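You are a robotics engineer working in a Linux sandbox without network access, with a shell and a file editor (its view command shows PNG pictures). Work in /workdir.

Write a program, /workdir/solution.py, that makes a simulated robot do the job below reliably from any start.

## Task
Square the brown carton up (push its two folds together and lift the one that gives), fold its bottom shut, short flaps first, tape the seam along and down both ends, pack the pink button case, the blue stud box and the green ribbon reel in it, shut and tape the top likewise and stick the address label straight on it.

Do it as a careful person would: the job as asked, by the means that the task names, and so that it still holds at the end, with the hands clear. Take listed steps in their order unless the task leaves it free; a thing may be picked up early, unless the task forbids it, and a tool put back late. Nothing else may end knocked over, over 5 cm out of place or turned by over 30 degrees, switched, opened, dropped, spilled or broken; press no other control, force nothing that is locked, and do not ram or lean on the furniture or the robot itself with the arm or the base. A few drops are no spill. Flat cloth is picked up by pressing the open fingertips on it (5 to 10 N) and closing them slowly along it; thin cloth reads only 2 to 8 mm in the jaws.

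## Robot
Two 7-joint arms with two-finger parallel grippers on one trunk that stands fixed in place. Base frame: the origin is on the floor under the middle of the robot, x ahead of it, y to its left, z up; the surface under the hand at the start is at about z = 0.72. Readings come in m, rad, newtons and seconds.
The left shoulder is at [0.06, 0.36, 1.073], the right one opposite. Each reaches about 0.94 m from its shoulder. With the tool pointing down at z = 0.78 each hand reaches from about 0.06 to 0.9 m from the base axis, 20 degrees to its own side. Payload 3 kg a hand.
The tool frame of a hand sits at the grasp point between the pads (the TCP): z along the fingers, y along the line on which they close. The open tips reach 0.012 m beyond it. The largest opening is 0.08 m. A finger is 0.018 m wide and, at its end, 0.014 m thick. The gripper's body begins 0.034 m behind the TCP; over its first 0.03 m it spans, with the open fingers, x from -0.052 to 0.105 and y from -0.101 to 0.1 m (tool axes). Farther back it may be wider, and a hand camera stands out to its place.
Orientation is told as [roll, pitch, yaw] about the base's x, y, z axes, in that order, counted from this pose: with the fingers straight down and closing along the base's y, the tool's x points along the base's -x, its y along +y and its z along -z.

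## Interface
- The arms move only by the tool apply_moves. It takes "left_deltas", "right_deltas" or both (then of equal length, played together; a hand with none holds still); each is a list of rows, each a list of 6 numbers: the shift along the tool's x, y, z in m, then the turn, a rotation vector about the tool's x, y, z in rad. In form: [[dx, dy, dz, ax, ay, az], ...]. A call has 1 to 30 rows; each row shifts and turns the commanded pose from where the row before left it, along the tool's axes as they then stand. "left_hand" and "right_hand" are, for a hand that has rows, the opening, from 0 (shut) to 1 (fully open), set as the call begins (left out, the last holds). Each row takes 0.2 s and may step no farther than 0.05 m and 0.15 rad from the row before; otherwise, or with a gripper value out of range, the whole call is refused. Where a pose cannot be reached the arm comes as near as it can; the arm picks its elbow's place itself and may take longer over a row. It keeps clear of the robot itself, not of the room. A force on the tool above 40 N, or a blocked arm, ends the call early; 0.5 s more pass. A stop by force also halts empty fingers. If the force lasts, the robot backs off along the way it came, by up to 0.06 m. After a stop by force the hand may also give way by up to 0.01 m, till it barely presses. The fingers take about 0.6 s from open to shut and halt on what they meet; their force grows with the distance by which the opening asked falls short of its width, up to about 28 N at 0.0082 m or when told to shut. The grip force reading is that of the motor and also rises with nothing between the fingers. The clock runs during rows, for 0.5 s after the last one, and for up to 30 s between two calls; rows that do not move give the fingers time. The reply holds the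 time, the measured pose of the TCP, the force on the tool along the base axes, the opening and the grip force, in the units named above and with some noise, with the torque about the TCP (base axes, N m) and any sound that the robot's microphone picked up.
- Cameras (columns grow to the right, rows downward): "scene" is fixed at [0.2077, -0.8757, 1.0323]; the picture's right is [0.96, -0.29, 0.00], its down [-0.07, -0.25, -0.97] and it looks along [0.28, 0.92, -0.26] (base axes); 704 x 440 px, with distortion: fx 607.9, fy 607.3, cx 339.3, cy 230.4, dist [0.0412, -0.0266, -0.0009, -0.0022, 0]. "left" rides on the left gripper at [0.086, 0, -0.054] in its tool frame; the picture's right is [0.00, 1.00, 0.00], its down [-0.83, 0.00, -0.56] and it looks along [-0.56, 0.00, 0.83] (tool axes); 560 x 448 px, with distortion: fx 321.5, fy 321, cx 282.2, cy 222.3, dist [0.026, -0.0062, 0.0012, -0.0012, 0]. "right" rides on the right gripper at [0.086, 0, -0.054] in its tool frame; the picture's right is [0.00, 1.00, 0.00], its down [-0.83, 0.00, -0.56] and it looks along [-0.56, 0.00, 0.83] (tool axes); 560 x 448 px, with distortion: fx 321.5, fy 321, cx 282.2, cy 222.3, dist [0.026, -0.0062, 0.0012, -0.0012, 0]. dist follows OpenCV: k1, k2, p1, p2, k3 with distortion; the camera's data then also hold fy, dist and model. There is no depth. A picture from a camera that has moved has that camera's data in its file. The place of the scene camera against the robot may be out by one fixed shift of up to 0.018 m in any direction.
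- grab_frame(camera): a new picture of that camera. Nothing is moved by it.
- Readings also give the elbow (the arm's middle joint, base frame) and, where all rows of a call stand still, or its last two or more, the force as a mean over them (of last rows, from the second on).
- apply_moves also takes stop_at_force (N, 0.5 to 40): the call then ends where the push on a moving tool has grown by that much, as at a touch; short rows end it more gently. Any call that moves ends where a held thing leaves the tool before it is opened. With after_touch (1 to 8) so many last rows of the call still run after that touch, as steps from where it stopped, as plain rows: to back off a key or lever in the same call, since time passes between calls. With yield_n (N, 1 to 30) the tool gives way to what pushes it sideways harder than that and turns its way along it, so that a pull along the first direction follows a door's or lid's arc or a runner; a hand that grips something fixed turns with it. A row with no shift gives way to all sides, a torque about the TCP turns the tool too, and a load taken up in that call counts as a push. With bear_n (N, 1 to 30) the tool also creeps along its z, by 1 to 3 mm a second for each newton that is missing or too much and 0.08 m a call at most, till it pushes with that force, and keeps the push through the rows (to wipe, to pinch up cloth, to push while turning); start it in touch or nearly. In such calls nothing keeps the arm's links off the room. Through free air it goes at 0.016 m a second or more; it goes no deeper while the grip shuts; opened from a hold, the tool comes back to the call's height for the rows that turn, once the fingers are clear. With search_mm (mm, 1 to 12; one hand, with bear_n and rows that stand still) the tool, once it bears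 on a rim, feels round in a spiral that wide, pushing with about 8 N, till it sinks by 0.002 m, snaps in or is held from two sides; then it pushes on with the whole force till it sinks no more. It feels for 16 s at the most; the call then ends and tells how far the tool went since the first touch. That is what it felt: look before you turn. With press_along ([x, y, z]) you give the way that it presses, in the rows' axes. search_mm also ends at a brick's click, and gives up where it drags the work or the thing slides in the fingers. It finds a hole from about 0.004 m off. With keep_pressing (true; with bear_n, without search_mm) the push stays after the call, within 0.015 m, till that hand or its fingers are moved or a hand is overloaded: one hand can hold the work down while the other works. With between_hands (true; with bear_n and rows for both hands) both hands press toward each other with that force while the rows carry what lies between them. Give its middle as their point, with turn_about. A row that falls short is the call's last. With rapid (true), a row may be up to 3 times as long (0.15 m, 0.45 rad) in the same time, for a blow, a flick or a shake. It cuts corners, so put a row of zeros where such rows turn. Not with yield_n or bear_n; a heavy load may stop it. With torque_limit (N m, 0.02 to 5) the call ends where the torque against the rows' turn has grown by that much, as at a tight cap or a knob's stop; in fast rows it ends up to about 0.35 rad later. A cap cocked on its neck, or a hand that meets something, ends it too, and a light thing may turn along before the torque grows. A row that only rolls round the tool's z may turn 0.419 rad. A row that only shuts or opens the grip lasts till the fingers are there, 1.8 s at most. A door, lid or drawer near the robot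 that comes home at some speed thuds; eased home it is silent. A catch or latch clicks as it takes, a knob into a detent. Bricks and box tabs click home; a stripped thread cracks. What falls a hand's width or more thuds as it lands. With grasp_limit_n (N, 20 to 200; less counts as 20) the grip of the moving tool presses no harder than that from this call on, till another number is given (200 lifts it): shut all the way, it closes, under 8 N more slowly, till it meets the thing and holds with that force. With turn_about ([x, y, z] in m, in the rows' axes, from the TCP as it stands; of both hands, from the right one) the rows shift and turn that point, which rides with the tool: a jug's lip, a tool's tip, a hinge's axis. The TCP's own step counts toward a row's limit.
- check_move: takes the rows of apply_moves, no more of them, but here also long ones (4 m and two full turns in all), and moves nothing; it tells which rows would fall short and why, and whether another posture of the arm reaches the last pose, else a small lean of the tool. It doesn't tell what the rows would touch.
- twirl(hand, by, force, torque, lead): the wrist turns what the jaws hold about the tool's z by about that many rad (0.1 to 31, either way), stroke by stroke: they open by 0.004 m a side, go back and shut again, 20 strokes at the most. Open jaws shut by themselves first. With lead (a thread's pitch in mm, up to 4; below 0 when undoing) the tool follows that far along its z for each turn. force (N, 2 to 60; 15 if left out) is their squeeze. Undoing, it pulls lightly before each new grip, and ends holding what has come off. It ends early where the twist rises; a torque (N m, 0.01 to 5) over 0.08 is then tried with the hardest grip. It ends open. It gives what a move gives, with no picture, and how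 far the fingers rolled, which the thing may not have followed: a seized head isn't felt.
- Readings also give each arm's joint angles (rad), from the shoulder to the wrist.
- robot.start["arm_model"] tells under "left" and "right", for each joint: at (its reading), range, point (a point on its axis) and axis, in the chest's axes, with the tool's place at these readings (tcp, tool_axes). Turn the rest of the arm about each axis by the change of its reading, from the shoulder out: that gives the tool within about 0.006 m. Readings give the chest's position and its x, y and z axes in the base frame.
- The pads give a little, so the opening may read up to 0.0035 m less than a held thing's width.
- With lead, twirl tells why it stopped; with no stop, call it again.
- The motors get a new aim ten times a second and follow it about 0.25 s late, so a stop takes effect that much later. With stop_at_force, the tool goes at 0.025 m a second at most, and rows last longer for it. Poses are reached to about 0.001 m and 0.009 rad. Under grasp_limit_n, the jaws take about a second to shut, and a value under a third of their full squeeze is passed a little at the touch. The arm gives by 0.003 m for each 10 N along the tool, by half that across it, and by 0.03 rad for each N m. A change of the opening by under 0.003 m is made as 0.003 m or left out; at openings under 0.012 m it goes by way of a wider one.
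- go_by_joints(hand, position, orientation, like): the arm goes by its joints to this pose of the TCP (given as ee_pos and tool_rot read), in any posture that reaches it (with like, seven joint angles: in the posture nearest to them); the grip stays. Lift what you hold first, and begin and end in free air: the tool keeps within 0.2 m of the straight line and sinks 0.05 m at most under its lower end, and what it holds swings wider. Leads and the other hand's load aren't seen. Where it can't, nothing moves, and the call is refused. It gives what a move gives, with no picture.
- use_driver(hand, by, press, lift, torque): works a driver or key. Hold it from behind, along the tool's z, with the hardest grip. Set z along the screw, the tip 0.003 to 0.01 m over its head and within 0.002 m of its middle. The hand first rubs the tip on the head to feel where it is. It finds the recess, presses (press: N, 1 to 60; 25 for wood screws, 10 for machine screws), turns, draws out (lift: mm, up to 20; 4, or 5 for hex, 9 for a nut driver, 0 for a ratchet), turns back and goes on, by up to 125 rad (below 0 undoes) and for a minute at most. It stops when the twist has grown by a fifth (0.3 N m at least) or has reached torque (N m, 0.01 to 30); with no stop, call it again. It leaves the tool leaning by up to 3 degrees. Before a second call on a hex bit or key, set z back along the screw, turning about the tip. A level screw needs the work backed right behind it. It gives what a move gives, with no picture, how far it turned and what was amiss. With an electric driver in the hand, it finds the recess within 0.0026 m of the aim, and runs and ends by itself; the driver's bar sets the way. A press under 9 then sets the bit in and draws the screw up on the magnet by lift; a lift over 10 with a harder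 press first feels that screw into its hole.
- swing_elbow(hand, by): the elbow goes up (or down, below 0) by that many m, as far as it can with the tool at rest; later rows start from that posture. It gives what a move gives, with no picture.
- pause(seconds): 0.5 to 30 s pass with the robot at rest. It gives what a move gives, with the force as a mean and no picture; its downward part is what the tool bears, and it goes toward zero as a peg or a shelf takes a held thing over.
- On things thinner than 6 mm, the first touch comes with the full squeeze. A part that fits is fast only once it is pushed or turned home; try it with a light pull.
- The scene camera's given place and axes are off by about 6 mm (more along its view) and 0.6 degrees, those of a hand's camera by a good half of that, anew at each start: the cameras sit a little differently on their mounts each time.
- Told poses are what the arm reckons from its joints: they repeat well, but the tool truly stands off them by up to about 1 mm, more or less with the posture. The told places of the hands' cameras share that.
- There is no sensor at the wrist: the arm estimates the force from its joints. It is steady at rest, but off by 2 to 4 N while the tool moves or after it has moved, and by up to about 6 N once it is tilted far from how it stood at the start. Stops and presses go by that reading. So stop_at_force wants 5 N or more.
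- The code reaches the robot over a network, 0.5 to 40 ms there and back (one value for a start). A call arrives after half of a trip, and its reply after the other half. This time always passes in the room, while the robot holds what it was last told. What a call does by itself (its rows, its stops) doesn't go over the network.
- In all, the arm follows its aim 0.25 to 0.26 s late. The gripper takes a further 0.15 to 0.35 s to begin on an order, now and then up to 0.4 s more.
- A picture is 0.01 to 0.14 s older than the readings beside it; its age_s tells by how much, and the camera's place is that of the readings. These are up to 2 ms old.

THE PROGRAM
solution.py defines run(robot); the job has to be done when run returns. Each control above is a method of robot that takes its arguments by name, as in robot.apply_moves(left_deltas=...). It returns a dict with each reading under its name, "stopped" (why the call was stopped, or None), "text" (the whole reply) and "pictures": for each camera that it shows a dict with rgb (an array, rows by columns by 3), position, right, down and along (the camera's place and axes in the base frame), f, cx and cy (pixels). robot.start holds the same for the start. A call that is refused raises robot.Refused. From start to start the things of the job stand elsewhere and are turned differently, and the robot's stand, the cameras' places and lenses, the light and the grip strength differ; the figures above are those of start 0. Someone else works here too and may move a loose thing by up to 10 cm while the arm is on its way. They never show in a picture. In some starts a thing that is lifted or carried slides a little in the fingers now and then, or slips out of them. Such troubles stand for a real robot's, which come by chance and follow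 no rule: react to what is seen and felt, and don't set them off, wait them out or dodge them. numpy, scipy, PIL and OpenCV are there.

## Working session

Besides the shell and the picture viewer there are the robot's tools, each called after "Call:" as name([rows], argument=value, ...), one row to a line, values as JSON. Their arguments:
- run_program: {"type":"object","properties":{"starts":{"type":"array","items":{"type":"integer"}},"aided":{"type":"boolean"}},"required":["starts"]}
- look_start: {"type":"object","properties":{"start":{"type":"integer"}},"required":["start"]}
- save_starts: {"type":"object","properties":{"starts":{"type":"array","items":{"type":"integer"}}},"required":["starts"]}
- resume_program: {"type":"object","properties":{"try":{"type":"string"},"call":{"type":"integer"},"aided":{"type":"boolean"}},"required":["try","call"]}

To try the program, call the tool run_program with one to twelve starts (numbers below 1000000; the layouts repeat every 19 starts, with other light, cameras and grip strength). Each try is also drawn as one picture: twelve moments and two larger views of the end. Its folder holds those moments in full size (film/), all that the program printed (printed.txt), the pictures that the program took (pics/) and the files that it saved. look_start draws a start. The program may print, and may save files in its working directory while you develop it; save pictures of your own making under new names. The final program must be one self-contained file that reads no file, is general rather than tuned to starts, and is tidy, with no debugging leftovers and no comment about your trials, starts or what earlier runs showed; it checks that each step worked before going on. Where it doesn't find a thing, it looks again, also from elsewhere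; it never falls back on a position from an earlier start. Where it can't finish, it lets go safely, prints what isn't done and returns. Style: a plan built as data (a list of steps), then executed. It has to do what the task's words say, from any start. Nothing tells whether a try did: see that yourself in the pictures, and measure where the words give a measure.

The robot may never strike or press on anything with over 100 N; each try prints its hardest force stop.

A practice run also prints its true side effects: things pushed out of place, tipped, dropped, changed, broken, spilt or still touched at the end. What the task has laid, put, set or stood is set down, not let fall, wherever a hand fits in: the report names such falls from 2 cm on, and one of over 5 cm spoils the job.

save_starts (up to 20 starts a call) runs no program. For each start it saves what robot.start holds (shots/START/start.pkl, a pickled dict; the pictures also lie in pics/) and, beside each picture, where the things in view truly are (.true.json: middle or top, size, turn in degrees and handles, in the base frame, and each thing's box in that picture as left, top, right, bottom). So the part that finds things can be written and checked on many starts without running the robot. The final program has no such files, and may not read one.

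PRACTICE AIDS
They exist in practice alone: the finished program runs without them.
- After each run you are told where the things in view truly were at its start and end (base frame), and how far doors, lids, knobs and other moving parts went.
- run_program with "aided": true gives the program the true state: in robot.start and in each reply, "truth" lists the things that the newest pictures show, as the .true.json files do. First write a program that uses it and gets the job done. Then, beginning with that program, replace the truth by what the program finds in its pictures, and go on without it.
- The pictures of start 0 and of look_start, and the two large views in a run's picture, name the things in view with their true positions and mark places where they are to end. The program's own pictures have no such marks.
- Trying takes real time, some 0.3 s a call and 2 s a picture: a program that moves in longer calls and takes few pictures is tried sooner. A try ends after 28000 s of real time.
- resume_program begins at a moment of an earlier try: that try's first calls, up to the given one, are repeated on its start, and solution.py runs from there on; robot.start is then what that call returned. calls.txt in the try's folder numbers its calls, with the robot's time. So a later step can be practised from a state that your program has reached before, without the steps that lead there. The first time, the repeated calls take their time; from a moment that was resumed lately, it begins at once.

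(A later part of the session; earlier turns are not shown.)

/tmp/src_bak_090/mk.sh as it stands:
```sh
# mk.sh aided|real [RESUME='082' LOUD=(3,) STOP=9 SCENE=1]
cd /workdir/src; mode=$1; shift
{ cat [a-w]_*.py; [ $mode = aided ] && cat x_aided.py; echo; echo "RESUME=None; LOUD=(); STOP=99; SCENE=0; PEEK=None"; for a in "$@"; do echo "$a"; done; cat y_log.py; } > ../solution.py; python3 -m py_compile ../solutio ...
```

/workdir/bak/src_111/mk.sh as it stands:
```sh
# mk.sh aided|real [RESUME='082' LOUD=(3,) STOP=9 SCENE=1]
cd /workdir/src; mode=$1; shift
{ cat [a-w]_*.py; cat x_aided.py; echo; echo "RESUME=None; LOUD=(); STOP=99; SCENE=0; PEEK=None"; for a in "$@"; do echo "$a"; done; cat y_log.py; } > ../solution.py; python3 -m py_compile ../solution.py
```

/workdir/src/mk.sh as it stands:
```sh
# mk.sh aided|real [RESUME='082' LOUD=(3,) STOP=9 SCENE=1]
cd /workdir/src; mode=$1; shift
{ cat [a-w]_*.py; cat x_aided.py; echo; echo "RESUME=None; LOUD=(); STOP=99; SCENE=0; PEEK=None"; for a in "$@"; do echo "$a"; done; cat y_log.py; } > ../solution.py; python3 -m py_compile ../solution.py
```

View /workdir/runs/115_start57/film.png

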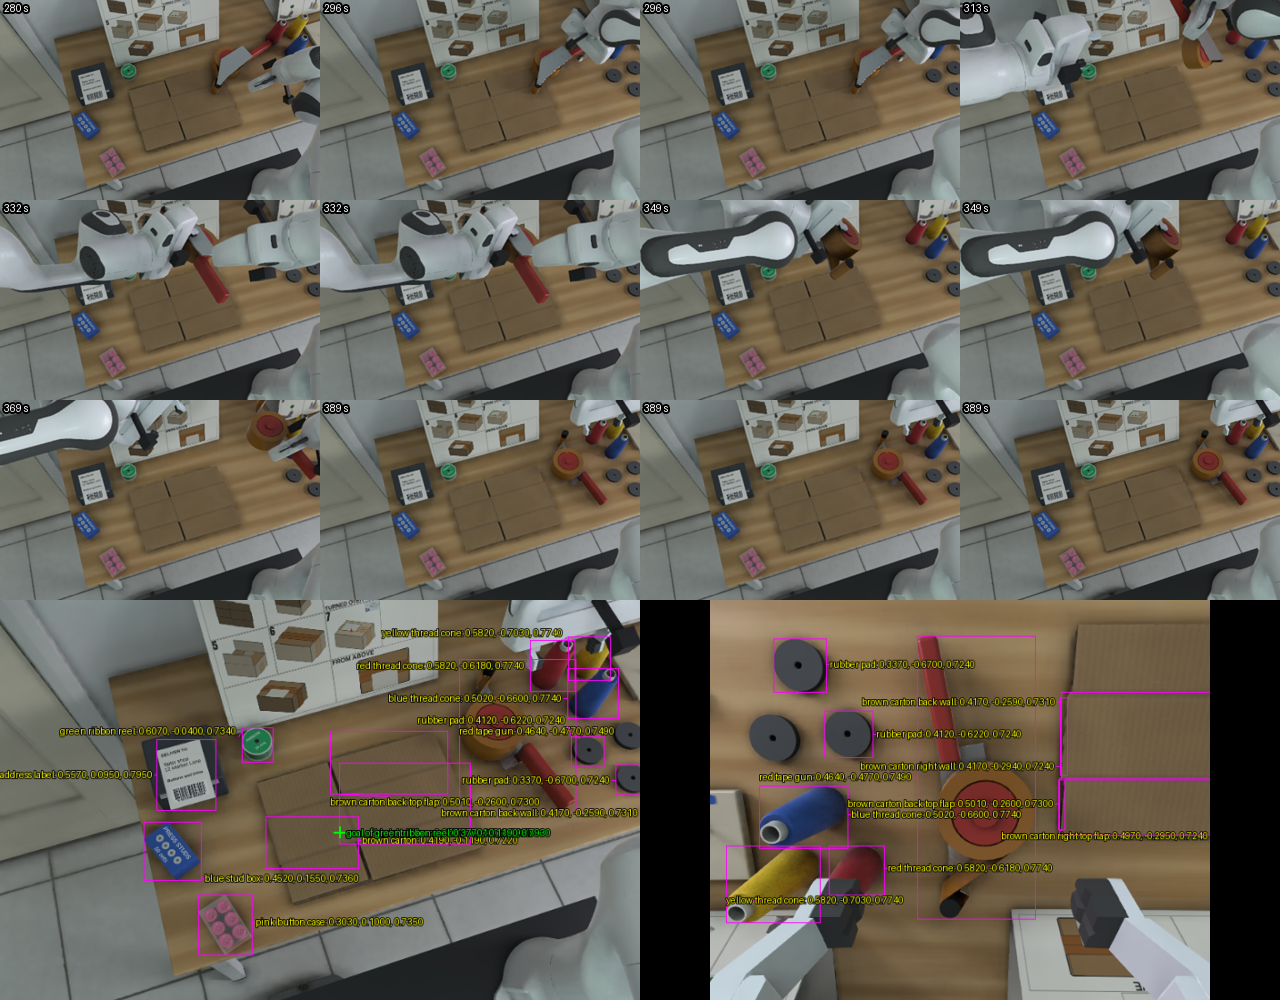

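```bash
cd /workdir; cat src/dry.sh; time PLAN=1 bash src/dry.sh 17 0 9 12 2>&1 | cut -c1-220 | tail -40
```

```text
# dry.sh layouts...
printf "%s\n" "$@" | OMP_NUM_THREADS=1 xargs -P2 -n1 python3 /workdir/src/dry.py 2>&1 | sort -n | cut -c1-260
0 88s arms 22@8 | 0.400 -0.207 -15 6s; 8:route 10s; 17:room 4; 21:route 18s
9 46s arms 24@21 | 0.482 -0.187 -32 25s
12 46s arms 23@21 | 0.482 -0.200 -32 19s
17 99s arms 20@8 | 0.376 -0.171 -6 65s; 21:route 4s
real	2m26.759s
user	4m34.925s
sys	0m5.618s
```

```bash
cd /workdir; cat src/dry.py; cat src/g_layout.py
```

```text
"""dry run of the whole job on kinematics: python3 dry.py layouts...  (a layout >= 100 is a jittered one)"""
exec(open('/workdir/src/off.py').read())
import traceback
class Sim:
    class Refused(Exception): pass
    def __init__(s, rig):
        s.rig = rig; s.q = {h: rig.joints(h) for h in HANDS}; s.aim = {h: tool_pose(h, s.q[h]) for h in HANDS}; s.g = dict.fromkeys(HANDS, 0.08); s.width = 0; s.n = 0; s.worst = (1, '')
    def rep(s, **k):
        s.n += 1; r = dict(stopped=None, text='', heard='rip,' * 6 + ('snap' if s.n % 2 else 'rip'))
        for h in HANDS:
            t = tool_pose(h, s.q[h]); r.update({h + '_ee_pos': t[:3, 3], h + '_tool_rot': Rotation.from_matrix((t @ DOWN)[:3, :3]).as_euler('xyz'), h + '_joint angles': s.q[h], h + '_finger_gap': s.g[h], h + '_wrist_force': (0, 10 * SIDE[h], 0)})
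        return r | k
    def pause(s, seconds): return s.rep()
    def go_by_joints(s, hand, position, like, orientation):
        s.q[hand] = vec(*like) + 0.0; s.aim[hand] = tool_pose(hand, s.q[hand]); return s.rep()
    def apply_moves(s, **a):
        for h in HANDS:
            if h + '_hand' in a: s.g[h] = a[h + '_hand'] * FULL_GAP or s.width
            for row in a.get(h + '_deltas', ()):
                s.aim[h] = s.aim[h] @ pose(row[:3], Rotation.from_rotvec(row[3:]).as_matrix()); w = follow(h, s.q[h], [s.aim[h]] * 2)
                if not len(w): s.aim[h] = tool_pose(h, s.q[h]); return s.rep(text='out of reach')
                s.q[h] = w[0, -1]
        g = ball_gap(*(s.rig.balls(h, s.q[h], s.g[h]) for h in HANDS))[0]
        if g < s.worst[0]: s.worst = (g, s.step)
        return s.rep()
recognise = lambda name, views, guess, **k: (1.0, guess)
is_gone = lambda *a: False
tape_shares = lambda *a: [1]
tint_shares = lambda *a: np.ma.zeros(3)
place_inside = lambda name, *a: 0.05 * Job.end
Eyes.view = lambda s, h: None
_handle, _set_down, _choose, _tp = Job.handle, Job.set_down, Rig.choose, Rig.take_postures
def handle(s, name, legs): s.rig.robot.width = WIDTHS.get(name, 0); return _handle(s, name, legs)
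def set_down(s, *a): Job.end = _set_down(s, *a); return Job.end
Job.handle, Job.set_down = handle, set_down
_prepare = Rig.prepare
def choose(s, *a, **k): r = _choose(s, *a, **k); s.last = r; return r
def prepare(s, *a, **k):
    try: return _prepare(s, *a, **k)
    finally:
        if s.last[0] < 0.008: OUT.append('%s:room %d%s' % (s.robot.step, 1000 * s.last[0], ' (%s %s)' % (sys._getframe(1).f_code.co_name, explain(s, s.last[2], k.get('keep', ()))) if s.last[0] < 0 else ''))
def tp(s, goals):
    t = time.process_time()
    try: _tp(s, goals)
    finally:
        if time.process_time() - t > 4: OUT.append('%s:route %.0fs' % (s.robot.step, time.process_time() - t))
Rig.choose, Rig.prepare, Rig.take_postures = choose, prepare, tp
def jitter(job, seed):
    """things moved about as between the layouts"""
    R = np.random.default_rng(seed); rig = job.rig; P = Planner(rig); old = dict(job.where)
    for _ in range(5000):
        for n, f in old.items():
            d = 0.04 if n in GOODS else 0.02
            job.note(n, place(*(f[:3, 3] + (*R.uniform(-d, d, 2), 0)), yaw_of(f) + R.uniform(-1, 1) * (180 if n in GOODS else 6)))
        keys = [SIGHTS[n].obstacle for n in old]
        if all(box_gap(surface_points(rig.obstacles[k], 0.01), rig.boxes((k, 'table'))) > (0.018 if k in GOODS else 0.002) for k in keys) and all(P.margin(rig.obstacles[k]) > -0.5 and box_gap(np.r_[job.where[k][:3, 3] - (0, 0, 0.1), 0][None], rig.obstacles['table']) < -0.04 for k in GOODS): return
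    for n, f in old.items(): job.note(n, f)
    OUT.append('nojitter')
def dry(st, stop=99):
    global OUT; OUT = []
    job = layout_job(st % 19 if st < 100 else (st - 100) % 19); rig = job.rig; sim = rig.robot = Sim(rig); rig.reading.update(sim.rep()); t0 = time.process_time(); rig.random = np.random.default_rng(st)
    if st >= 100: jitter(job, st)
    def survey(job):
        job.gun_rest = job.where['tape gun']; pf = '/tmp/off/places_%d.pkl' % st
        if os.environ.get('PLAN') or not os.path.exists(pf):
            pl, swept = Planner(rig).places(*(job.where[name] for name in ("flat carton", "tape gun", "label"))); pickle.dump((tuple(pl), swept), open(pf, 'wb'))
        pl, job.swept = pickle.load(open(pf, 'rb')); job.places = Places(*pl); OUT.append('%s %d %.0fs' % (fm(pl[1][:2, 3]), yaw_of(pl[1]), time.process_time() - t0))
    for i, step in enumerate(PLAN[:stop]):
        sim.step = i
        try: survey(job) if i == 0 else step.action(job, *step.arguments)
        except Trouble as e: OUT.append('%d FAIL %s' % (i, e)); job.failed = True; break
    print(st, '%.0fs' % (time.process_time() - t0), 'arms %d@%s' % (1000 * sim.worst[0], sim.worst[1]), '|', '; '.join(OUT), flush=True)
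    return job
if __name__ == '__main__' and len(sys.argv) > 1:
    for st in sys.argv[1:]: dry(int(st))


# ---------------------------------------------------------------- choice of the places to work at

Places = namedtuple("Places", "flat work flip")
Trial = namedtuple("Trial", "carton motions gun", defaults=(False,))
SPARE = 0.018
SPREAD = -55


def surface_points(boxes, spacing=0.02):
    """Points on the boxes' upright faces, as balls without size."""
    points = []
    for frame, half in boxes:
        grid = np.array(list(itertools.product(*(np.linspace(-1, 1, math.ceil(2 * size / spacing) + 1) for size in half))))
        points.append(carry(frame, grid[np.abs(grid[:, :2]).max(1) == 1] * half))
    return np.pad(np.vstack(points), ((0, 0), (0, 1)))


def sweep_boxes(boxes_at, start, end, count=5):
    return [box for part in np.linspace(0, 1, count) for box in boxes_at(blend(start, end, part))]


def taking_room(rig, name, frame):
    """The room for a hand to take one of the goods, and for the thing to rise past whatever overhangs it."""
    column = np.vstack([surface_points(goods_boxes(name, raised(frame, lift)), 0.01) for lift in (0.045, 0.075, 0.105, 0.135)])
    headroom = box_gap(column, rig.boxes((name,))) - 0.002
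    return min(headroom, rig.choose(pick_motions(name, frame), enough=SNUG)[0]) if headroom > 0 else headroom


class Planner:
    """Tries motions out on a copy of the rig, in which the arms rest and the goods are left out."""

    def __init__(self, rig):
        self.rig = copy.copy(rig)
        self.room = {name: boxes for name, boxes in rig.obstacles.items() if name not in GOODS and name != "carton"}
        self.table = self.room["table"][0]

    def furnished(self, things, gun=False):
        """The rig among the lasting obstacles and these things; with the gun in its hand or not."""
        rig = self.rig
        rig.obstacles = {name: boxes for name, boxes in self.room.items() if name != "gun" or not gun} | things
        rig.load = {"left": NOTHING, "right": load_balls("tape gun", GUN_GRIP) if gun else NOTHING}
        rig.reading = {hand + "_joint angles": REST for hand in HANDS}
        rig.reading.update(left_finger_gap=FULL_GAP, right_finger_gap=HANDLE_WIDTH if gun else FULL_GAP)
        return rig

    def margin(self, boxes, overhang=0.0):
        """How far the boxes stay from the table's edges and from the things that are not to be moved."""
        points = surface_points(boxes)
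        inside = (self.table.half[:2] - np.abs(carry(np.linalg.inv(self.table.frame), points[:, :3])[:, :2])).min()
        return min(inside + overhang, box_gap(points, [box for name in self.room if name != "table" for box in self.room[name]]))

    def best_place(self, candidates, margin_at, trials_at):
        """The first candidate with room to spare for all its trials, else the roomiest; and what sweeps over the table there."""
        best = (0.0, None, None)
        for frame in candidates:
            room, swept = min(margin_at(frame), SPARE), []
            for trial in trials_at(frame):
                if room <= best[0] + 0.001:
                    break
                clearance, _, motion = self.furnished({"carton": trial.carton}, trial.gun).choose(trial.motions, enough=SPARE)
                room = min(room, clearance)
                if motion:
                    swept += [surface_points(trial.carton)] + [balls.reshape(-1, 4) for balls in self.rig.hand_balls(motion)]
            if room > best[0] + 0.001:
                best = (room, frame, np.vstack(swept))
            if best[0] >= SPARE - 0.003:
                break
        if best[1] is None:
            raise Trouble("there is no room on the table to work in")
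        return best[1:]

    @staticmethod
    def around(x, y, yaw, steps):
        """Places on the table near a preferred one, the nearest first."""
        offsets = sorted(itertools.product(range(-2, 3), repeat=3), key=lambda each: sum(abs(k) ** 1.5 for k in each))
        return [place(x + a * steps[0], y + b * steps[1], TABLE, yaw + c * steps[2]) for a, b, c in offsets]

    def work_place(self, front, middle):
        """Where the flaps are folded and taped and the goods are packed: turned a little, for the sake of the gun hand."""
        def trials(frame):
            tube = turned(frame, np.eye(4))
            yield Trial(tube_boxes(tube), stand_motions(tube, frame))
            for rim, long in ((UPRIGHT, SPREAD), (BOTTOM_UP, 0)):
                shut, opened = Standing(frame, rim, 90, 90), Standing(frame, rim, 0, long)
                yield Trial(standing_boxes(shut), tape_start_motions(shut, GUN_GRIP), True)
                yield Trial(standing_boxes(opened), tuck_motions(opened))
                yield Trial(standing_boxes(opened._replace(short=90)), close_motions(opened))
                yield Trial(standing_boxes(shut), tape_end_motions(shut, GUN_GRIP), True)
            opened = Standing(frame, UPRIGHT, 0, 0)
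            yield Trial(standing_boxes(opened), spread_motions(opened))

        x = max(front + 0.115, 0.4)
        return self.best_place(self.around(x, middle, -16 - 160 * (x - 0.4), (0.012, 0.025, 5)),
                               lambda frame: self.margin(standing_boxes(Standing(frame, UPRIGHT, 0, 0)), 0.01), trials)

    def flip_place(self, work):
        def trials(frame):
            taped = Standing(turned(work, frame), BOTTOM_UP, 90, 90)
            yield Trial(standing_boxes(taped), lay_motions(taped.frame, frame))
            yield Trial(tube_boxes(frame, BOTTOM_UP / 2), raise_motions(frame, work))
            yield Trial(standing_boxes(taped._replace(frame=work)), push_motions(taped._replace(frame=work), taped.frame))

        return self.best_place(self.around(work[0, 3] + 0.04, work[1, 3], 0, (0.02, 0.02, 4)),
                               lambda frame: self.margin(tube_boxes(frame, 0.1)), trials)

    def flat_place(self, flat, work, front, middle):
        """Where the carton is squared: where it lies if there is room, else it is dragged."""
        def trials(frame):
            yield Trial(flat_boxes(frame), square_motions(frame))
            yield Trial(tube_boxes(frame @ SQUARED), stand_motions(frame @ SQUARED, work))
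            if frame is not flat:
                yield Trial(sweep_boxes(flat_boxes, flat, frame), drag_motions(flat, frame))

        def margin(frame):
            return SPARE if frame is flat else self.margin(sweep_boxes(flat_boxes, blend(flat, frame, 0.3), frame), 0.06) + 0.008

        return self.best_place([flat] + self.around(max(front + 0.115, 0.375), middle + 0.085, 3, (0.02, 0.022, 7)), margin, trials)

    def places(self, flat, gun, label):
        """The three places, and the balls of all that will sweep over the table at the goods' height."""
        front = self.table.frame[0, 3] - self.table.half[0]
        middle = max((gun[1, 3] + label[1, 3]) / 2 + 0.02, -0.2)
        work, swept_work = self.work_place(front, middle)
        flip, swept_flip = self.flip_place(work)
        squaring, swept_flat = self.flat_place(flat, work, front, middle)
        fetching = [balls.reshape(-1, 4) for motion in (*gun_motions(gun, 0), *peel_motions(label))
                    for balls in self.rig.hand_balls(motion)]
        swept = np.vstack([swept_work, swept_flip, swept_flat, surface_points(sweep_boxes(tube_boxes, squaring @ SQUARED, work)), *fetching])
        return Places(squaring, work, flip), swept[swept[:, 2] - swept[:, 3] < TABLE + 0.05]

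    def access(self, name, frame, work, others):
        """The room for taking one of the goods from there once the open carton stands at the work place."""
        return taking_room(self.furnished(others | {"carton": standing_boxes(Standing(work, UPRIGHT, 0, SPREAD))}), name, frame)

    def free_spots(self, name, frame, swept, crowd):
        """Places for one of the goods that are clear of the swept balls and the crowd of boxes, the nearest first."""
        grid = frame[:3, 3] + vec(*itertools.product(np.arange(-0.3, 0.3, 0.015), np.arange(-0.75, 0.75, 0.015), [0]))
        probes = np.pad(grid, ((0, 0), (0, 1)), constant_values=GOODS[name][1])[:, None]
        fixed = [box for key in self.room if key != "table" for box in self.room[key]]
        free = (box_gap(probes, fixed + crowd) > 0.012) & (box_gap(probes - (0, 0, 0.03, GOODS[name][1]), [self.table]) < -0.01)
        grid = grid[free][ball_gap(probes[free], swept) > 0.012]
        grid = grid[np.argsort(np.linalg.norm(grid - frame[:3, 3], axis=1))]
        while len(grid):
            spots = (place(*grid[0], yaw_of(frame) + angle) for angle in (0, 30, -30, 60, -60, 90)[:1 if name == REEL else None])
            spots = [spot for spot in spots if self.margin(boxes := goods_boxes(name, spot)) > 0.014
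                     and box_gap(surface_points(boxes), crowd) > 0.02 and box_gap(swept, boxes) > 0.018]
            yield from spots
            grid = grid[np.linalg.norm(grid - grid[0], axis=1) > (0.025 if spots else 0)]
```

```bash
cd /workdir; grep -n "layout_job" -A22 src/off.py | head -50; for r in runs/10[23]_start{0,19,38,57} runs/111_start57; do [ -f $r/log.txt ] && { echo $r; grep -n "room\|== 1[5-7]" $r/log.txt | cut -c1-100| head -20; }; done
```

```text
126:def layout_job(st):
127-    """a Job after a survey from the pictures of 070/071, with true cones"""
128-    f = '/tmp/off/lay_%d.pkl' % st
129-    if not os.path.exists(f):
130-        P = survey_pics(st); V = [view_of(P[k]) for k in (0, 1, 2, 4, 5, 6)]; E = pickle.load(open('/tmp/off/cal_s%d.pkl' % st, 'rb'))
131-        for v in V: v.frame = v.frame @ E[v.hand]
132-        t = table_corner(V); pickle.dump((t, {n: discover(n, V, t) for n in SIGNS}), open(f, 'wb'))
133-    table, found = pickle.load(open(f, 'rb')); rig = fake_rig(st); job = Job(rig.robot); job.rig = job.eyes.rig = rig; job.eyes.table = table
134-    rig.obstacles.update(table=table_boxes(table), wall=wall_boxes(table), leaflet=leaflet_boxes(found.pop('leaflet')))
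135-    rig.obstacles['clutter'] += [Box(shift(rig.L[0] + x, rig.L[1] + y, 0.72), vec(0.025, 0.025, 0.012)) for x, y in ((-0.331, -0.412), (-0.326, -0.5), (-0.406, -0.46))]
136-    for n, s in found.items(): job.note(n, s)
137-    return job
138-def tape_trace(run, a, b=None):
139-    DD = data(run); D = DD['reps']; S = pickle.load(open('/workdir/runs/%s/states.pkl' % run, 'rb')); n0 = max(k for k in S if k <= a); L = np.linalg.inv(lid(loads(S[n0][1])['job']['where']['carton']))
140-    T = lambda r: pose(r['right_ee_pos'], Rotation.from_euler('xyz', r['right_tool_rot']).as_matrix()) @ DOWN
141-    lk = [l for l in DD['looks'] if l[1] == 'held gun' and n0 < l[2][0]][0]; grip = turn(X, 90) @ np.linalg.inv(lk[5].frame) @ T(D[lk[2][0]])
142-    for n in range(a + 1, (b or min(k for k in [*S, max(D)] if k > a)) + 1):
143-        r = D[n]
144-        if r['control'] != 'apply_moves' or n + 1 not in D: continue
145-        g = L @ T(r) @ np.linalg.inv(grip); ga = L @ D[n + 1]['aim']['right'] @ np.linalg.inv(grip); new = n - 1 not in D or r.get('heard') is not D[n - 1].get('heard')
146-        print(n, 'roller', fm(g[:3, 3] * 1000, 0), 'aim', fm(ga[1:3, 3] * 1000, 0), 'slope %.0f' % math.degrees(math.atan2(-g[2, 0], g[1, 0])), 'F', fm(L[:3, :3] @ r['right_wrist_force'], 0), 'g', r['right_finger_gap'], 'FL', fm(L[:3, :3] @ r['left_wrist_force'], 0), r.get('heard', '') if new else '')
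runs/103_start38
4:   room 41 6
6:== 2 @50 t=95 (261s) slide the flat carton to where there is room
39:== 15 @362 t=689 (1166s) pack the pink button case
42:== 16 @390 t=745 (1235s) pack the blue stud box
46:== 17 @419 t=801 (1318s) pack the green ribbon reel
47:   room 426 8
runs/111_start57
5:== 2 @48 t=92 (397s) slide the flat carton to where there is room
39:== 15 @349 t=676 (1314s) pack the pink button case
42:== 16 @378 t=735 (1386s) pack the blue stud box
45:== 17 @413 t=806 (1474s) pack the green ribbon reel
```

```bash
cd /workdir; rm -rf bak/src_116; cp -r src bak/src_116; bash src/mk.sh real
```

```text
(no output)
```

Call:
run_program(starts=[76,81,83,86,87,88,89,90,91,92,93,94])

```text
start 76: the program ran to its end; ended at 1187 s after 623 calls; force stops 0; side effects: none; picture: runs/116_start76/film.png
truly, at the start (base frame, m): pink button case middle [0.303, 0.1, 0.735], turned 17.0 degrees; brown carton inside top [0.385, -0.12, 0.793], turned -90.0 degrees; blue stud box middle [0.452, 0.155, 0.736], turned -157.0 degrees; green ribbon reel middle [0.607, -0.04, 0.734], turned -70.0 degrees; address label middle [0.557, 0.095, 0.795], turned -90.0 degrees; label feeder middle [0.583, 0.095, 0.757], turned -90.0 degrees; brown carton back top flap middle [0.511, -0.26, 0.731], turned to 0.0 degrees (shut 90.0, open 0.0); brown carton back wall middle [0.427, -0.26, 0.731], turned to 178.0 degrees (shut 90.0, open 0.0); brown carton front top flap middle [0.511, -0.12, 0.722], turned to 0.0 degrees (shut 90.0, open 0.0); leaflet middle [0.743, -0.21, 0.853], turned -90.0 degrees; brown carton back bottom flap middle [0.343, -0.26, 0.731], turned to 0.0 degrees (shut 90.0, open 0.0); brown carton left top flap middle [0.507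, -0.085, 0.728], turned to 0.0 degrees (shut 90.0, open 0.0); brown carton left wall middle [0.427, -0.085, 0.728], turned to 2.0 degrees (shut 90.0, open 0.0); red tape gun middle [0.461, -0.476, 0.749], turned 10.0 degrees; brown carton front bottom flap middle [0.343, -0.12, 0.722], turned to 0.0 degrees (shut 90.0, open 0.0); brown carton left bottom flap middle [0.347, -0.085, 0.728], turned to 0.0 degrees (shut 90.0, open 0.0)
truly, at the end (base frame, m): brown carton middle [0.472, -0.259, 0.77], turned -112.0 degrees; address label middle [0.382, -0.221, 0.82], turned 158.0 degrees; brown carton right top flap middle [0.378, -0.299, 0.814], turned to 89.9 degrees (shut 90.0, open 0.0); brown carton front top flap middle [0.439, -0.246, 0.818], turned to 90.3 degrees (shut 90.0, open 0.0); brown carton right wall middle [0.365, -0.332, 0.77], turned to 89.2 degrees (shut 90.0, open 0.0); brown carton back top flap middle [0.371, -0.221, 0.818], turned to 90.2 degrees (shut 90.0, open 0.0); red tape gun middle [0.461, -0.477, 0.749], turned 10.0 degrees; brown carton left top flap middle [0.432, -0.167, 0.814], turned to 89.9 degrees (shut 90.0, open 0.0); brown carton back wall middle [0.338, -0.207, 0.77], turned to 90.8 degrees (shut 90.0, open 0.0); blue thread cone middle [0.502, -0.66, 0.774], turned -90.0 degrees
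truly, parts that move: brown carton back top flap turns from 90 (shut) to 0 (open) degrees: 0 at the start, -102.7 to 90.3 on the way, 90.2 at the end; brown carton back wall turns from 90 (shut) to 0 (open) degrees: 178 at the start, 45.4 to 178 on the way, 90.8 at the end; brown carton front top flap turns from 90 (shut) to 0 (open) degrees: 0 at the start, -102.7 to 90.3 on the way, 90.3 at the end; brown carton back bottom flap turns from 90 (shut) to 0 (open) degrees: 0 at the start, 0 to 90.7 on the way, 90 at the end; brown carton left top flap turns from 90 (shut) to 0 (open) degrees: 0 at the start, 0 to 142.1 on the way, 89.9 at the end; brown carton left wall turns from 90 (shut) to 0 (open) degrees: 2 at the start, 2 to 134.6 on the way, 89.2 at the end; brown carton front bottom flap turns from 90 (shut) to 0 (open) degrees: 0 at the start, 0 to 90.7 on the way, 90 at the end; brown carton left bottom flap turns from 90 (shut) to 0 (open) degrees: 0 at the start, 0 to 161.4 on the way, 89.7 at the end
The carton is packed, taped and labelled.

start 81: the program ran to its end; ended at 1262 s after 638 calls; force stops 0; side effects: none; picture: runs/116_start81/film.png
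truly, at the start (base frame, m): pink button case middle [0.384, -0.016, 0.735], turned -114.0 degrees; brown carton inside top [0.299, -0.209, 0.793], turned -84.0 degrees; blue stud box middle [0.486, -0.025, 0.736], turned -95.0 degrees; green ribbon reel middle [0.556, -0.167, 0.734], turned 62.0 degrees; address label middle [0.599, 0.021, 0.795], turned -93.0 degrees; label feeder middle [0.625, 0.02, 0.757], turned -93.0 degrees; brown carton left top flap middle [0.416, -0.161, 0.728], turned to 0.0 degrees (shut 90.0, open 0.0); brown carton back top flap middle [0.44, -0.334, 0.731], turned to 0.0 degrees (shut 90.0, open 0.0); brown carton back wall middle [0.356, -0.344, 0.731], turned to 178.0 degrees (shut 90.0, open 0.0); brown carton front top flap middle [0.424, -0.195, 0.722], turned to 0.0 degrees (shut 90.0, open 0.0); brown carton left wall middle [0.337, -0.17, 0.728], turned to 2.0 degrees (shut 90.0, open 0.0); red tape gun middle [0.454, -0.58, 0.749], turned 10.0 degrees; brown carton back bottom flap middle [0.273, -0.353, 0.731], turned to 0.0 degrees (shut 90.0, open 0.0); leaflet middle [0.743, -0.31, 0.853], turned -90.0 degrees; brown carton left bottom flap middle [0.257, -0.179, 0.728], turned to 0.0 degrees (shut 90.0, open 0.0); brown carton front bottom flap middle [0.257, -0.214, 0.722], turned to 0.0 degrees (shut 90.0, open 0.0)
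truly, at the end (base frame, m): brown carton middle [0.461, -0.193, 0.77], turned -101.0 degrees; address label middle [0.364, -0.177, 0.82], turned 169.0 degrees; brown carton right top flap middle [0.377, -0.25, 0.814], turned to 89.9 degrees (shut 90.0, open 0.0); brown carton right wall middle [0.37, -0.285, 0.77], turned to 89.3 degrees (shut 90.0, open 0.0); brown carton front top flap middle [0.426, -0.186, 0.818], turned to 90.3 degrees (shut 90.0, open 0.0); brown carton back top flap middle [0.355, -0.174, 0.818], turned to 90.2 degrees (shut 90.0, open 0.0); red tape gun middle [0.455, -0.58, 0.749], turned 10.0 degrees
truly, parts that move: brown carton left top flap turns from 90 (shut) to 0 (open) degrees: 0 at the start, 0 to 142.1 on the way, 89.9 at the end; brown carton back top flap turns from 90 (shut) to 0 (open) degrees: 0 at the start, -102.8 to 90.3 on the way, 90.2 at the end; brown carton back wall turns from 90 (shut) to 0 (open) degrees: 178 at the start, 46.5 to 178 on the way, 90.7 at the end; brown carton front top flap turns from 90 (shut) to 0 (open) degrees: 0 at the start, -102.6 to 90.3 on the way, 90.3 at the end; brown carton left wall turns from 90 (shut) to 0 (open) degrees: 2 at the start, 2 to 133.5 on the way, 89.3 at the end; brown carton back bottom flap turns from 90 (shut) to 0 (open) degrees: 0 at the start, 0 to 90.8 on the way, 90 at the end; brown carton left bottom flap turns from 90 (shut) to 0 (open) degrees: 0 at the start, 0 to 160 on the way, 89.7 at the end; brown carton front bottom flap turns from 90 (shut) to 0 (open) degrees: 0 at the start, 0 to 90.7 on the way, 90 at the end
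Could not put the tape gun back: stopped in row 9 (right hand): the held thing left the tool; the commanded pose is now the measured one
The carton is packed, taped and labelled.

start 83: the program ran to its end; ended at 1360 s after 708 calls; force stops 0; side effects: none; picture: runs/116_start83/film.png
truly, at the start (base frame, m): pink button case middle [0.417, 0.127, 0.735], turned 147.0 degrees; brown carton inside top [0.474, -0.109, 0.793], turned -86.0 degrees; blue stud box middle [0.518, 0.065, 0.736], turned 108.0 degrees; green ribbon reel middle [0.697, -0.033, 0.734], turned -74.0 degrees; address label middle [0.669, 0.108, 0.795], turned -86.0 degrees; label feeder middle [0.695, 0.11, 0.757], turned -86.0 degrees; brown carton back wall middle [0.525, -0.246, 0.731], turned to 178.0 degrees (shut 90.0, open 0.0); brown carton back bottom flap middle [0.441, -0.252, 0.731], turned to 0.0 degrees (shut 90.0, open 0.0); brown carton back top flap middle [0.609, -0.241, 0.731], turned to 0.0 degrees (shut 90.0, open 0.0); brown carton front bottom flap middle [0.433, -0.112, 0.722], turned to 0.0 degrees (shut 90.0, open 0.0); brown carton left wall middle [0.514, -0.072, 0.728], turned to 2.0 degrees (shut 90.0, open 0.0); brown carton left bottom flap middle [0.435, -0.077, 0.728], turned to 0.0 degrees (shut 90.0, open 0.0); brown carton front top flap middle [0.6, -0.102, 0.722], turned to 0.0 degrees (shut 90.0, open 0.0); brown carton left top flap middle [0.594, -0.067, 0.728], turned to 0.0 degrees (shut 90.0, open 0.0); red tape gun middle [0.549, -0.463, 0.749], turned 8.0 degrees; leaflet middle [0.844, -0.202, 0.853], turned -90.0 degrees
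truly, at the end (base frame, m): brown carton middle [0.53, -0.219, 0.77], turned -128.0 degrees; address label middle [0.454, -0.159, 0.82], turned 142.0 degrees; brown carton right top flap middle [0.429, -0.231, 0.814], turned to 89.9 degrees (shut 90.0, open 0.0); brown carton front top flap middle [0.502, -0.197, 0.818], turned to 90.3 degrees (shut 90.0, open 0.0); brown carton right wall middle [0.407, -0.26, 0.77], turned to 89.3 degrees (shut 90.0, open 0.0); red tape gun middle [0.551, -0.463, 0.749], turned 9.0 degrees; brown carton back top flap middle [0.444, -0.154, 0.818], turned to 90.2 degrees (shut 90.0, open 0.0)
truly, parts that move: brown carton back wall turns from 90 (shut) to 0 (open) degrees: 178 at the start, 46.3 to 178 on the way, 90.7 at the end; brown carton back bottom flap turns from 90 (shut) to 0 (open) degrees: 0 at the start, 0 to 90.8 on the way, 90 at the end; brown carton back top flap turns from 90 (shut) to 0 (open) degrees: 0 at the start, -103.4 to 90.3 on the way, 90.2 at the end; brown carton front bottom flap turns from 90 (shut) to 0 (open) degrees: 0 at the start, 0 to 90.7 on the way, 90 at the end; brown carton left wall turns from 90 (shut) to 0 (open) degrees: 2 at the start, 2 to 133.7 on the way, 89.3 at the end; brown carton left bottom flap turns from 90 (shut) to 0 (open) degrees: 0 at the start, 0 to 161.9 on the way, 89.7 at the end; brown carton front top flap turns from 90 (shut) to 0 (open) degrees: 0 at the start, -102.9 to 90.3 on the way, 90.3 at the end; brown carton left top flap turns from 90 (shut) to 0 (open) degrees: 0 at the start, 0 to 142 on the way, 89.9 at the end
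Could not tape the top: the roller doesn't lay tape on the lid
The carton is packed, taped and labelled.

start 86: the program ran to its end; ended at 1203 s after 619 calls; force stops 0; side effects: none; picture: runs/116_start86/film.png
truly, at the start (base frame, m): brown carton middle [0.42, -0.192, 0.722], turned -89.0 degrees; pink button case middle [0.397, 0.026, 0.735], turned 123.0 degrees; brown carton inside top [0.378, -0.193, 0.793], turned -89.0 degrees; blue stud box middle [0.521, 0.008, 0.736], turned 87.0 degrees; green ribbon reel middle [0.607, -0.193, 0.734], turned -64.0 degrees; address label middle [0.632, -0.01, 0.795], turned -94.0 degrees; brown carton back top flap middle [0.506, -0.33, 0.731], turned to 0.0 degrees (shut 90.0, open 0.0); brown carton back wall middle [0.423, -0.332, 0.731], turned to 178.0 degrees (shut 90.0, open 0.0); label feeder middle [0.658, -0.011, 0.757], turned -94.0 degrees; brown carton back bottom flap middle [0.339, -0.333, 0.731], turned to 0.0 degrees (shut 90.0, open 0.0); brown carton front top flap middle [0.504, -0.19, 0.722], turned to 0.0 degrees (shut 90.0, open 0.0); brown carton left top flap middle [0.499, -0.155, 0.728], turned to 0.0 degrees (shut 90.0, open 0.0); brown carton left wall middle [0.419, -0.157, 0.728], turned to 2.0 degrees (shut 90.0, open 0.0); brown carton front bottom flap middle [0.336, -0.194, 0.722], turned to 0.0 degrees (shut 90.0, open 0.0); red tape gun middle [0.5, -0.569, 0.749], turned 6.0 degrees; brown carton left bottom flap middle [0.339, -0.158, 0.728], turned to 0.0 degrees (shut 90.0, open 0.0)
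truly, at the end (base frame, m): brown carton middle [0.498, -0.289, 0.77], turned -119.0 degrees; address label middle [0.412, -0.242, 0.82], turned 152.0 degrees; brown carton right top flap middle [0.4, -0.317, 0.814], turned to 89.9 degrees (shut 90.0, open 0.0); brown carton front top flap middle [0.467, -0.272, 0.818], turned to 90.3 degrees (shut 90.0, open 0.0); brown carton back top flap middle [0.402, -0.239, 0.818], turned to 90.2 degrees (shut 90.0, open 0.0); brown carton right wall middle [0.383, -0.349, 0.77], turned to 89.2 degrees (shut 90.0, open 0.0); brown carton left top flap middle [0.469, -0.193, 0.814], turned to 89.9 degrees (shut 90.0, open 0.0); red tape gun middle [0.501, -0.57, 0.749], turned 6.0 degrees; brown carton back wall middle [0.371, -0.221, 0.77], turned to 90.8 degrees (shut 90.0, open 0.0)
truly, parts that move: brown carton back top flap turns from 90 (shut) to 0 (open) degrees: 0 at the start, -102.1 to 90.3 on the way, 90.2 at the end; brown carton back wall turns from 90 (shut) to 0 (open) degrees: 178 at the start, 45.5 to 178 on the way, 90.8 at the end; brown carton back bottom flap turns from 90 (shut) to 0 (open) degrees: 0 at the start, 0 to 90.7 on the way, 90 at the end; brown carton front top flap turns from 90 (shut) to 0 (open) degrees: 0 at the start, -102 to 90.3 on the way, 90.3 at the end; brown carton left top flap turns from 90 (shut) to 0 (open) degrees: 0 at the start, 0 to 142 on the way, 89.9 at the end; brown carton left wall turns from 90 (shut) to 0 (open) degrees: 2 at the start, 2 to 134.5 on the way, 89.2 at the end; brown carton front bottom flap turns from 90 (shut) to 0 (open) degrees: 0 at the start, 0 to 90.6 on the way, 90 at the end; brown carton left bottom flap turns from 90 (shut) to 0 (open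) degrees: 0 at the start, 0 to 158.9 on the way, 89.7 at the end
The carton is packed, taped and labelled.

start 87: the program ran to its end; ended at 166 s after 102 calls; force stops 0; side effects: none; picture: runs/116_start87/film.png
truly, at the start (base frame, m): brown carton middle [0.488, -0.144, 0.722], turned -88.0 degrees; pink button case middle [0.484, 0.016, 0.735], turned 172.0 degrees; brown carton inside top [0.446, -0.145, 0.793], turned -88.0 degrees; blue stud box middle [0.47, 0.094, 0.736], turned 172.0 degrees; green ribbon reel middle [0.654, -0.007, 0.734], turned 152.0 degrees; address label middle [0.697, 0.121, 0.795], turned -91.0 degrees; label feeder middle [0.723, 0.12, 0.757], turned -91.0 degrees; brown carton back wall middle [0.492, -0.284, 0.731], turned to 178.0 degrees (shut 90.0, open 0.0); brown carton back top flap middle [0.576, -0.281, 0.731], turned to 0.0 degrees (shut 90.0, open 0.0); red tape gun middle [0.555, -0.477, 0.749], turned 9.0 degrees; brown carton back bottom flap middle [0.408, -0.286, 0.731], turned to 0.0 degrees (shut 90.0, open 0.0); brown carton left top flap middle [0.567, -0.106, 0.728], turned to 0.0 degrees (shut 90.0, open 0.0); brown carton left wall middle [0.487, -0.109, 0.728], turned to 2.0 degrees (shut 90.0, open 0.0); brown carton front top flap middle [0.572, -0.141, 0.722], turned to 0.0 degrees (shut 90.0, open 0.0); brown carton left bottom flap middle [0.407, -0.111, 0.728], turned to 0.0 degrees (shut 90.0, open 0.0); brown carton front bottom flap middle [0.404, -0.146, 0.722], turned to 0.0 degrees (shut 90.0, open 0.0)
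truly, at the end (base frame, m): brown carton middle [0.47, -0.088, 0.722], turned -87.0 degrees; pink button case middle [0.476, 0.044, 0.735], turned -177.0 degrees; brown carton inside top [0.428, -0.09, 0.793], turned -87.0 degrees; blue stud box middle [0.442, 0.098, 0.736], turned 176.0 degrees; green ribbon reel middle [0.654, -0.007, 0.734], turned 152.0 degrees; address label middle [0.697, 0.121, 0.795], turned -91.0 degrees; red tape gun middle [0.555, -0.477, 0.749], turned 9.0 degrees
truly, parts that move: brown carton back wall turns from 90 (shut) to 0 (open) degrees: 178 at the start, 178 to 178 on the way, 178 at the end; brown carton back top flap turns from 90 (shut) to 0 (open) degrees: 0 at the start, 0 to 0 on the way, 0 at the end; brown carton back bottom flap turns from 90 (shut) to 0 (open) degrees: 0 at the start, 0 to 0 on the way, 0 at the end; brown carton left top flap turns from 90 (shut) to 0 (open) degrees: 0 at the start, 0 to 0 on the way, 0 at the end; brown carton left wall turns from 90 (shut) to 0 (open) degrees: 2 at the start, 2 to 2 on the way, 2 at the end; brown carton front top flap turns from 90 (shut) to 0 (open) degrees: 0 at the start, 0 to 0.1 on the way, 0.1 at the end; brown carton left bottom flap turns from 90 (shut) to 0 (open) degrees: 0 at the start, 0 to 0 on the way, 0 at the end; brown carton front bottom flap turns from 90 (shut) to 0 (open) degrees: 0 at the start, 0 to 0.1 on the way, 0.1 at the end
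Could not square the carton up: there is no room for the hands
Could not square the carton up: there is no room for the hands
Could not square the carton up: there is no room for the hands
Could not square the carton up: there is no room for the hands
Not done: square the carton up; stand it bottom up; fold the short bottom flaps in; fold the long bottom flaps down; take the tape gun; tape the bottom; put the tape gun back; check the bottom tape; set the carton straight; lay it on its side; stand it upright; spread the long top flaps; pack the pink button case; pack the blue stud box; pack the green ribbon reel; fold the short top flaps in; fold the long top flaps down; take the tape gun; tape the top; put the tape gun back; check the top tape; peel the label off; lay the label on the carton; press the label down

start 88: the program ran to its end; ended at 1300 s after 679 calls; force stops 0; side effects: none; picture: runs/116_start88/film.png
truly, at the start (base frame, m): brown carton middle [0.501, -0.203, 0.722], turned -77.0 degrees; pink button case middle [0.421, 0.045, 0.735], turned 63.0 degrees; brown carton inside top [0.46, -0.212, 0.793], turned -77.0 degrees; blue stud box middle [0.571, 0.022, 0.736], turned 23.0 degrees; green ribbon reel middle [0.675, -0.128, 0.734], turned -11.0 degrees; address label middle [0.696, 0.031, 0.795], turned -89.0 degrees; label feeder middle [0.722, 0.031, 0.757], turned -89.0 degrees; red tape gun middle [0.539, -0.528, 0.749], turned 5.0 degrees; brown carton back wall middle [0.532, -0.339, 0.731], turned to 178.0 degrees (shut 90.0, open 0.0); brown carton back bottom flap middle [0.45, -0.357, 0.731], turned to 0.0 degrees (shut 90.0, open 0.0); brown carton back top flap middle [0.614, -0.321, 0.731],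 turned to 0.0 degrees (shut 90.0, open 0.0); brown carton left top flap middle [0.572, -0.151, 0.728], turned to 0.0 degrees (shut 90.0, open 0.0); brown carton front bottom flap middle [0.419, -0.221, 0.722], turned to 0.0 degrees (shut 90.0, open 0.0); brown carton front top flap middle [0.583, -0.184, 0.722], turned to 0.0 degrees (shut 90.0, open 0.0); brown carton left wall middle [0.494, -0.168, 0.728], turned to 2.0 degrees (shut 90.0, open 0.0); leaflet middle [0.843, -0.26, 0.853], turned -90.0 degrees
truly, at the end (base frame, m): brown carton middle [0.549, -0.234, 0.77], turned -122.0 degrees; address label middle [0.467, -0.184, 0.82], turned 148.0 degrees; brown carton right top flap middle [0.45, -0.256, 0.814], turned to 89.9 degrees (shut 90.0, open 0.0); brown carton right wall middle [0.431, -0.287, 0.77], turned to 89.3 degrees (shut 90.0, open 0.0); brown carton front top flap middle [0.519, -0.215, 0.818], turned to 90.2 degrees (shut 90.0, open 0.0); brown carton back top flap middle [0.457, -0.178, 0.818], turned to 90.2 degrees (shut 90.0, open 0.0); red tape gun middle [0.539, -0.528, 0.749], turned 5.0 degrees
truly, parts that move: brown carton back wall turns from 90 (shut) to 0 (open) degrees: 178 at the start, 46.4 to 178 on the way, 90.7 at the end; brown carton back bottom flap turns from 90 (shut) to 0 (open) degrees: 0 at the start, 0 to 90.7 on the way, 90 at the end; brown carton back top flap turns from 90 (shut) to 0 (open) degrees: 0 at the start, -102.7 to 90.4 on the way, 90.2 at the end; brown carton left top flap turns from 90 (shut) to 0 (open) degrees: 0 at the start, 0 to 142 on the way, 89.9 at the end; brown carton front bottom flap turns from 90 (shut) to 0 (open) degrees: 0 at the start, 0 to 90.6 on the way, 90 at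 the end; brown carton front top flap turns from 90 (shut) to 0 (open) degrees: 0 at the start, -102.7 to 90.3 on the way, 90.2 at the end; brown carton left wall turns from 90 (shut) to 0 (open) degrees: 2 at the start, 2 to 133.6 on the way, 89.3 at the end; brown carton left bottom flap turns from 90 (shut) to 0 (open) degrees: 0 at the start, 0 to 159.8 on the way, 89.7 at the end
Could not put the tape gun back: stopped in row 9 (right hand): the held thing left the tool; the commanded pose is now the measured one
The carton is packed, taped and labelled.

start 89: the program ran to its end; ended at 1183 s after 639 calls; force stops 0; side effects: order studs on the floor; picture: runs/116_start89/film.png
truly, at the start (base frame, m): brown carton middle [0.543, -0.217, 0.722], turned -67.0 degrees; pink button case middle [0.412, -0.007, 0.735], turned -36.0 degrees; brown carton inside top [0.504, -0.233, 0.793], turned -67.0 degrees; blue stud box middle [0.513, 0.033, 0.736], turned -110.0 degrees; green ribbon reel middle [0.687, -0.119, 0.734], turned -83.0 degrees; address label middle [0.649, 0.064, 0.795], turned -106.0 degrees; brown carton back bottom flap middle [0.521, -0.378, 0.731], turned to 0.0 degrees (shut 90.0, open 0.0); brown carton front bottom flap middle [0.466, -0.25, 0.722], turned to 0.0 degrees (shut 90.0, open 0.0); brown carton left bottom flap middle [0.456, -0.216, 0.728], turned to 0.0 degrees (shut 90.0, open 0.0); brown carton back wall middle [0.598, -0.345, 0.731], turned to 178.0 degrees (shut 90.0, open 0.0); label feeder middle [0.674, 0.057, 0.757], turned -106.0 degrees; brown carton left wall middle [0.529, -0.184, 0.728], turned to 2.0 degrees (shut 90.0, open 0.0); red tape gun middle [0.569, -0.53, 0.749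], turned 9.0 degrees; brown carton back top flap middle [0.675, -0.313, 0.731], turned to 0.0 degrees (shut 90.0, open 0.0); brown carton front top flap middle [0.62, -0.184, 0.722], turned to 0.0 degrees (shut 90.0, open 0.0); brown carton left top flap middle [0.603, -0.153, 0.728], turned to 0.0 degrees (shut 90.0, open 0.0)
truly, at the end (base frame, m): brown carton inside top [0.173, -0.322, 0.097], turned -40.0 degrees; address label middle [0.649, 0.064, 0.795], turned -106.0 degrees; red tape gun middle [0.57, -0.532, 0.749], turned 9.0 degrees
truly, parts that move: brown carton back bottom flap turns from 90 (shut) to 0 (open) degrees: 0 at the start, 0 to 90.6 on the way, 90 at the end; brown carton front bottom flap turns from 90 (shut) to 0 (open) degrees: 0 at the start, 0 to 90.6 on the way, 90 at the end; brown carton left bottom flap turns from 90 (shut) to 0 (open) degrees: 0 at the start, 0 to 159.4 on the way, 89.7 at the end; brown carton back wall turns from 90 (shut) to 0 (open) degrees: 178 at the start, 45.8 to 178 on the way, 90.8 at the end; brown carton left wall turns from 90 (shut) to 0 (open) degrees: 2 at the start, 2 to 134.2 on the way, 89.2 at the end; brown carton back top flap turns from 90 (shut) to 0 (open) degrees: 0 at the start, -102.1 to 90.3 on the way, 90.1 at the end; brown carton front top flap turns from 90 (shut) to 0 (open) degrees: 0 at the start, -101.7 to 90.3 on the way, 90.1 at the end; brown carton left top flap turns from 90 (shut) to 0 (open) degrees: 0 at the start, 0 to 142 on the way, 89.7 at the end
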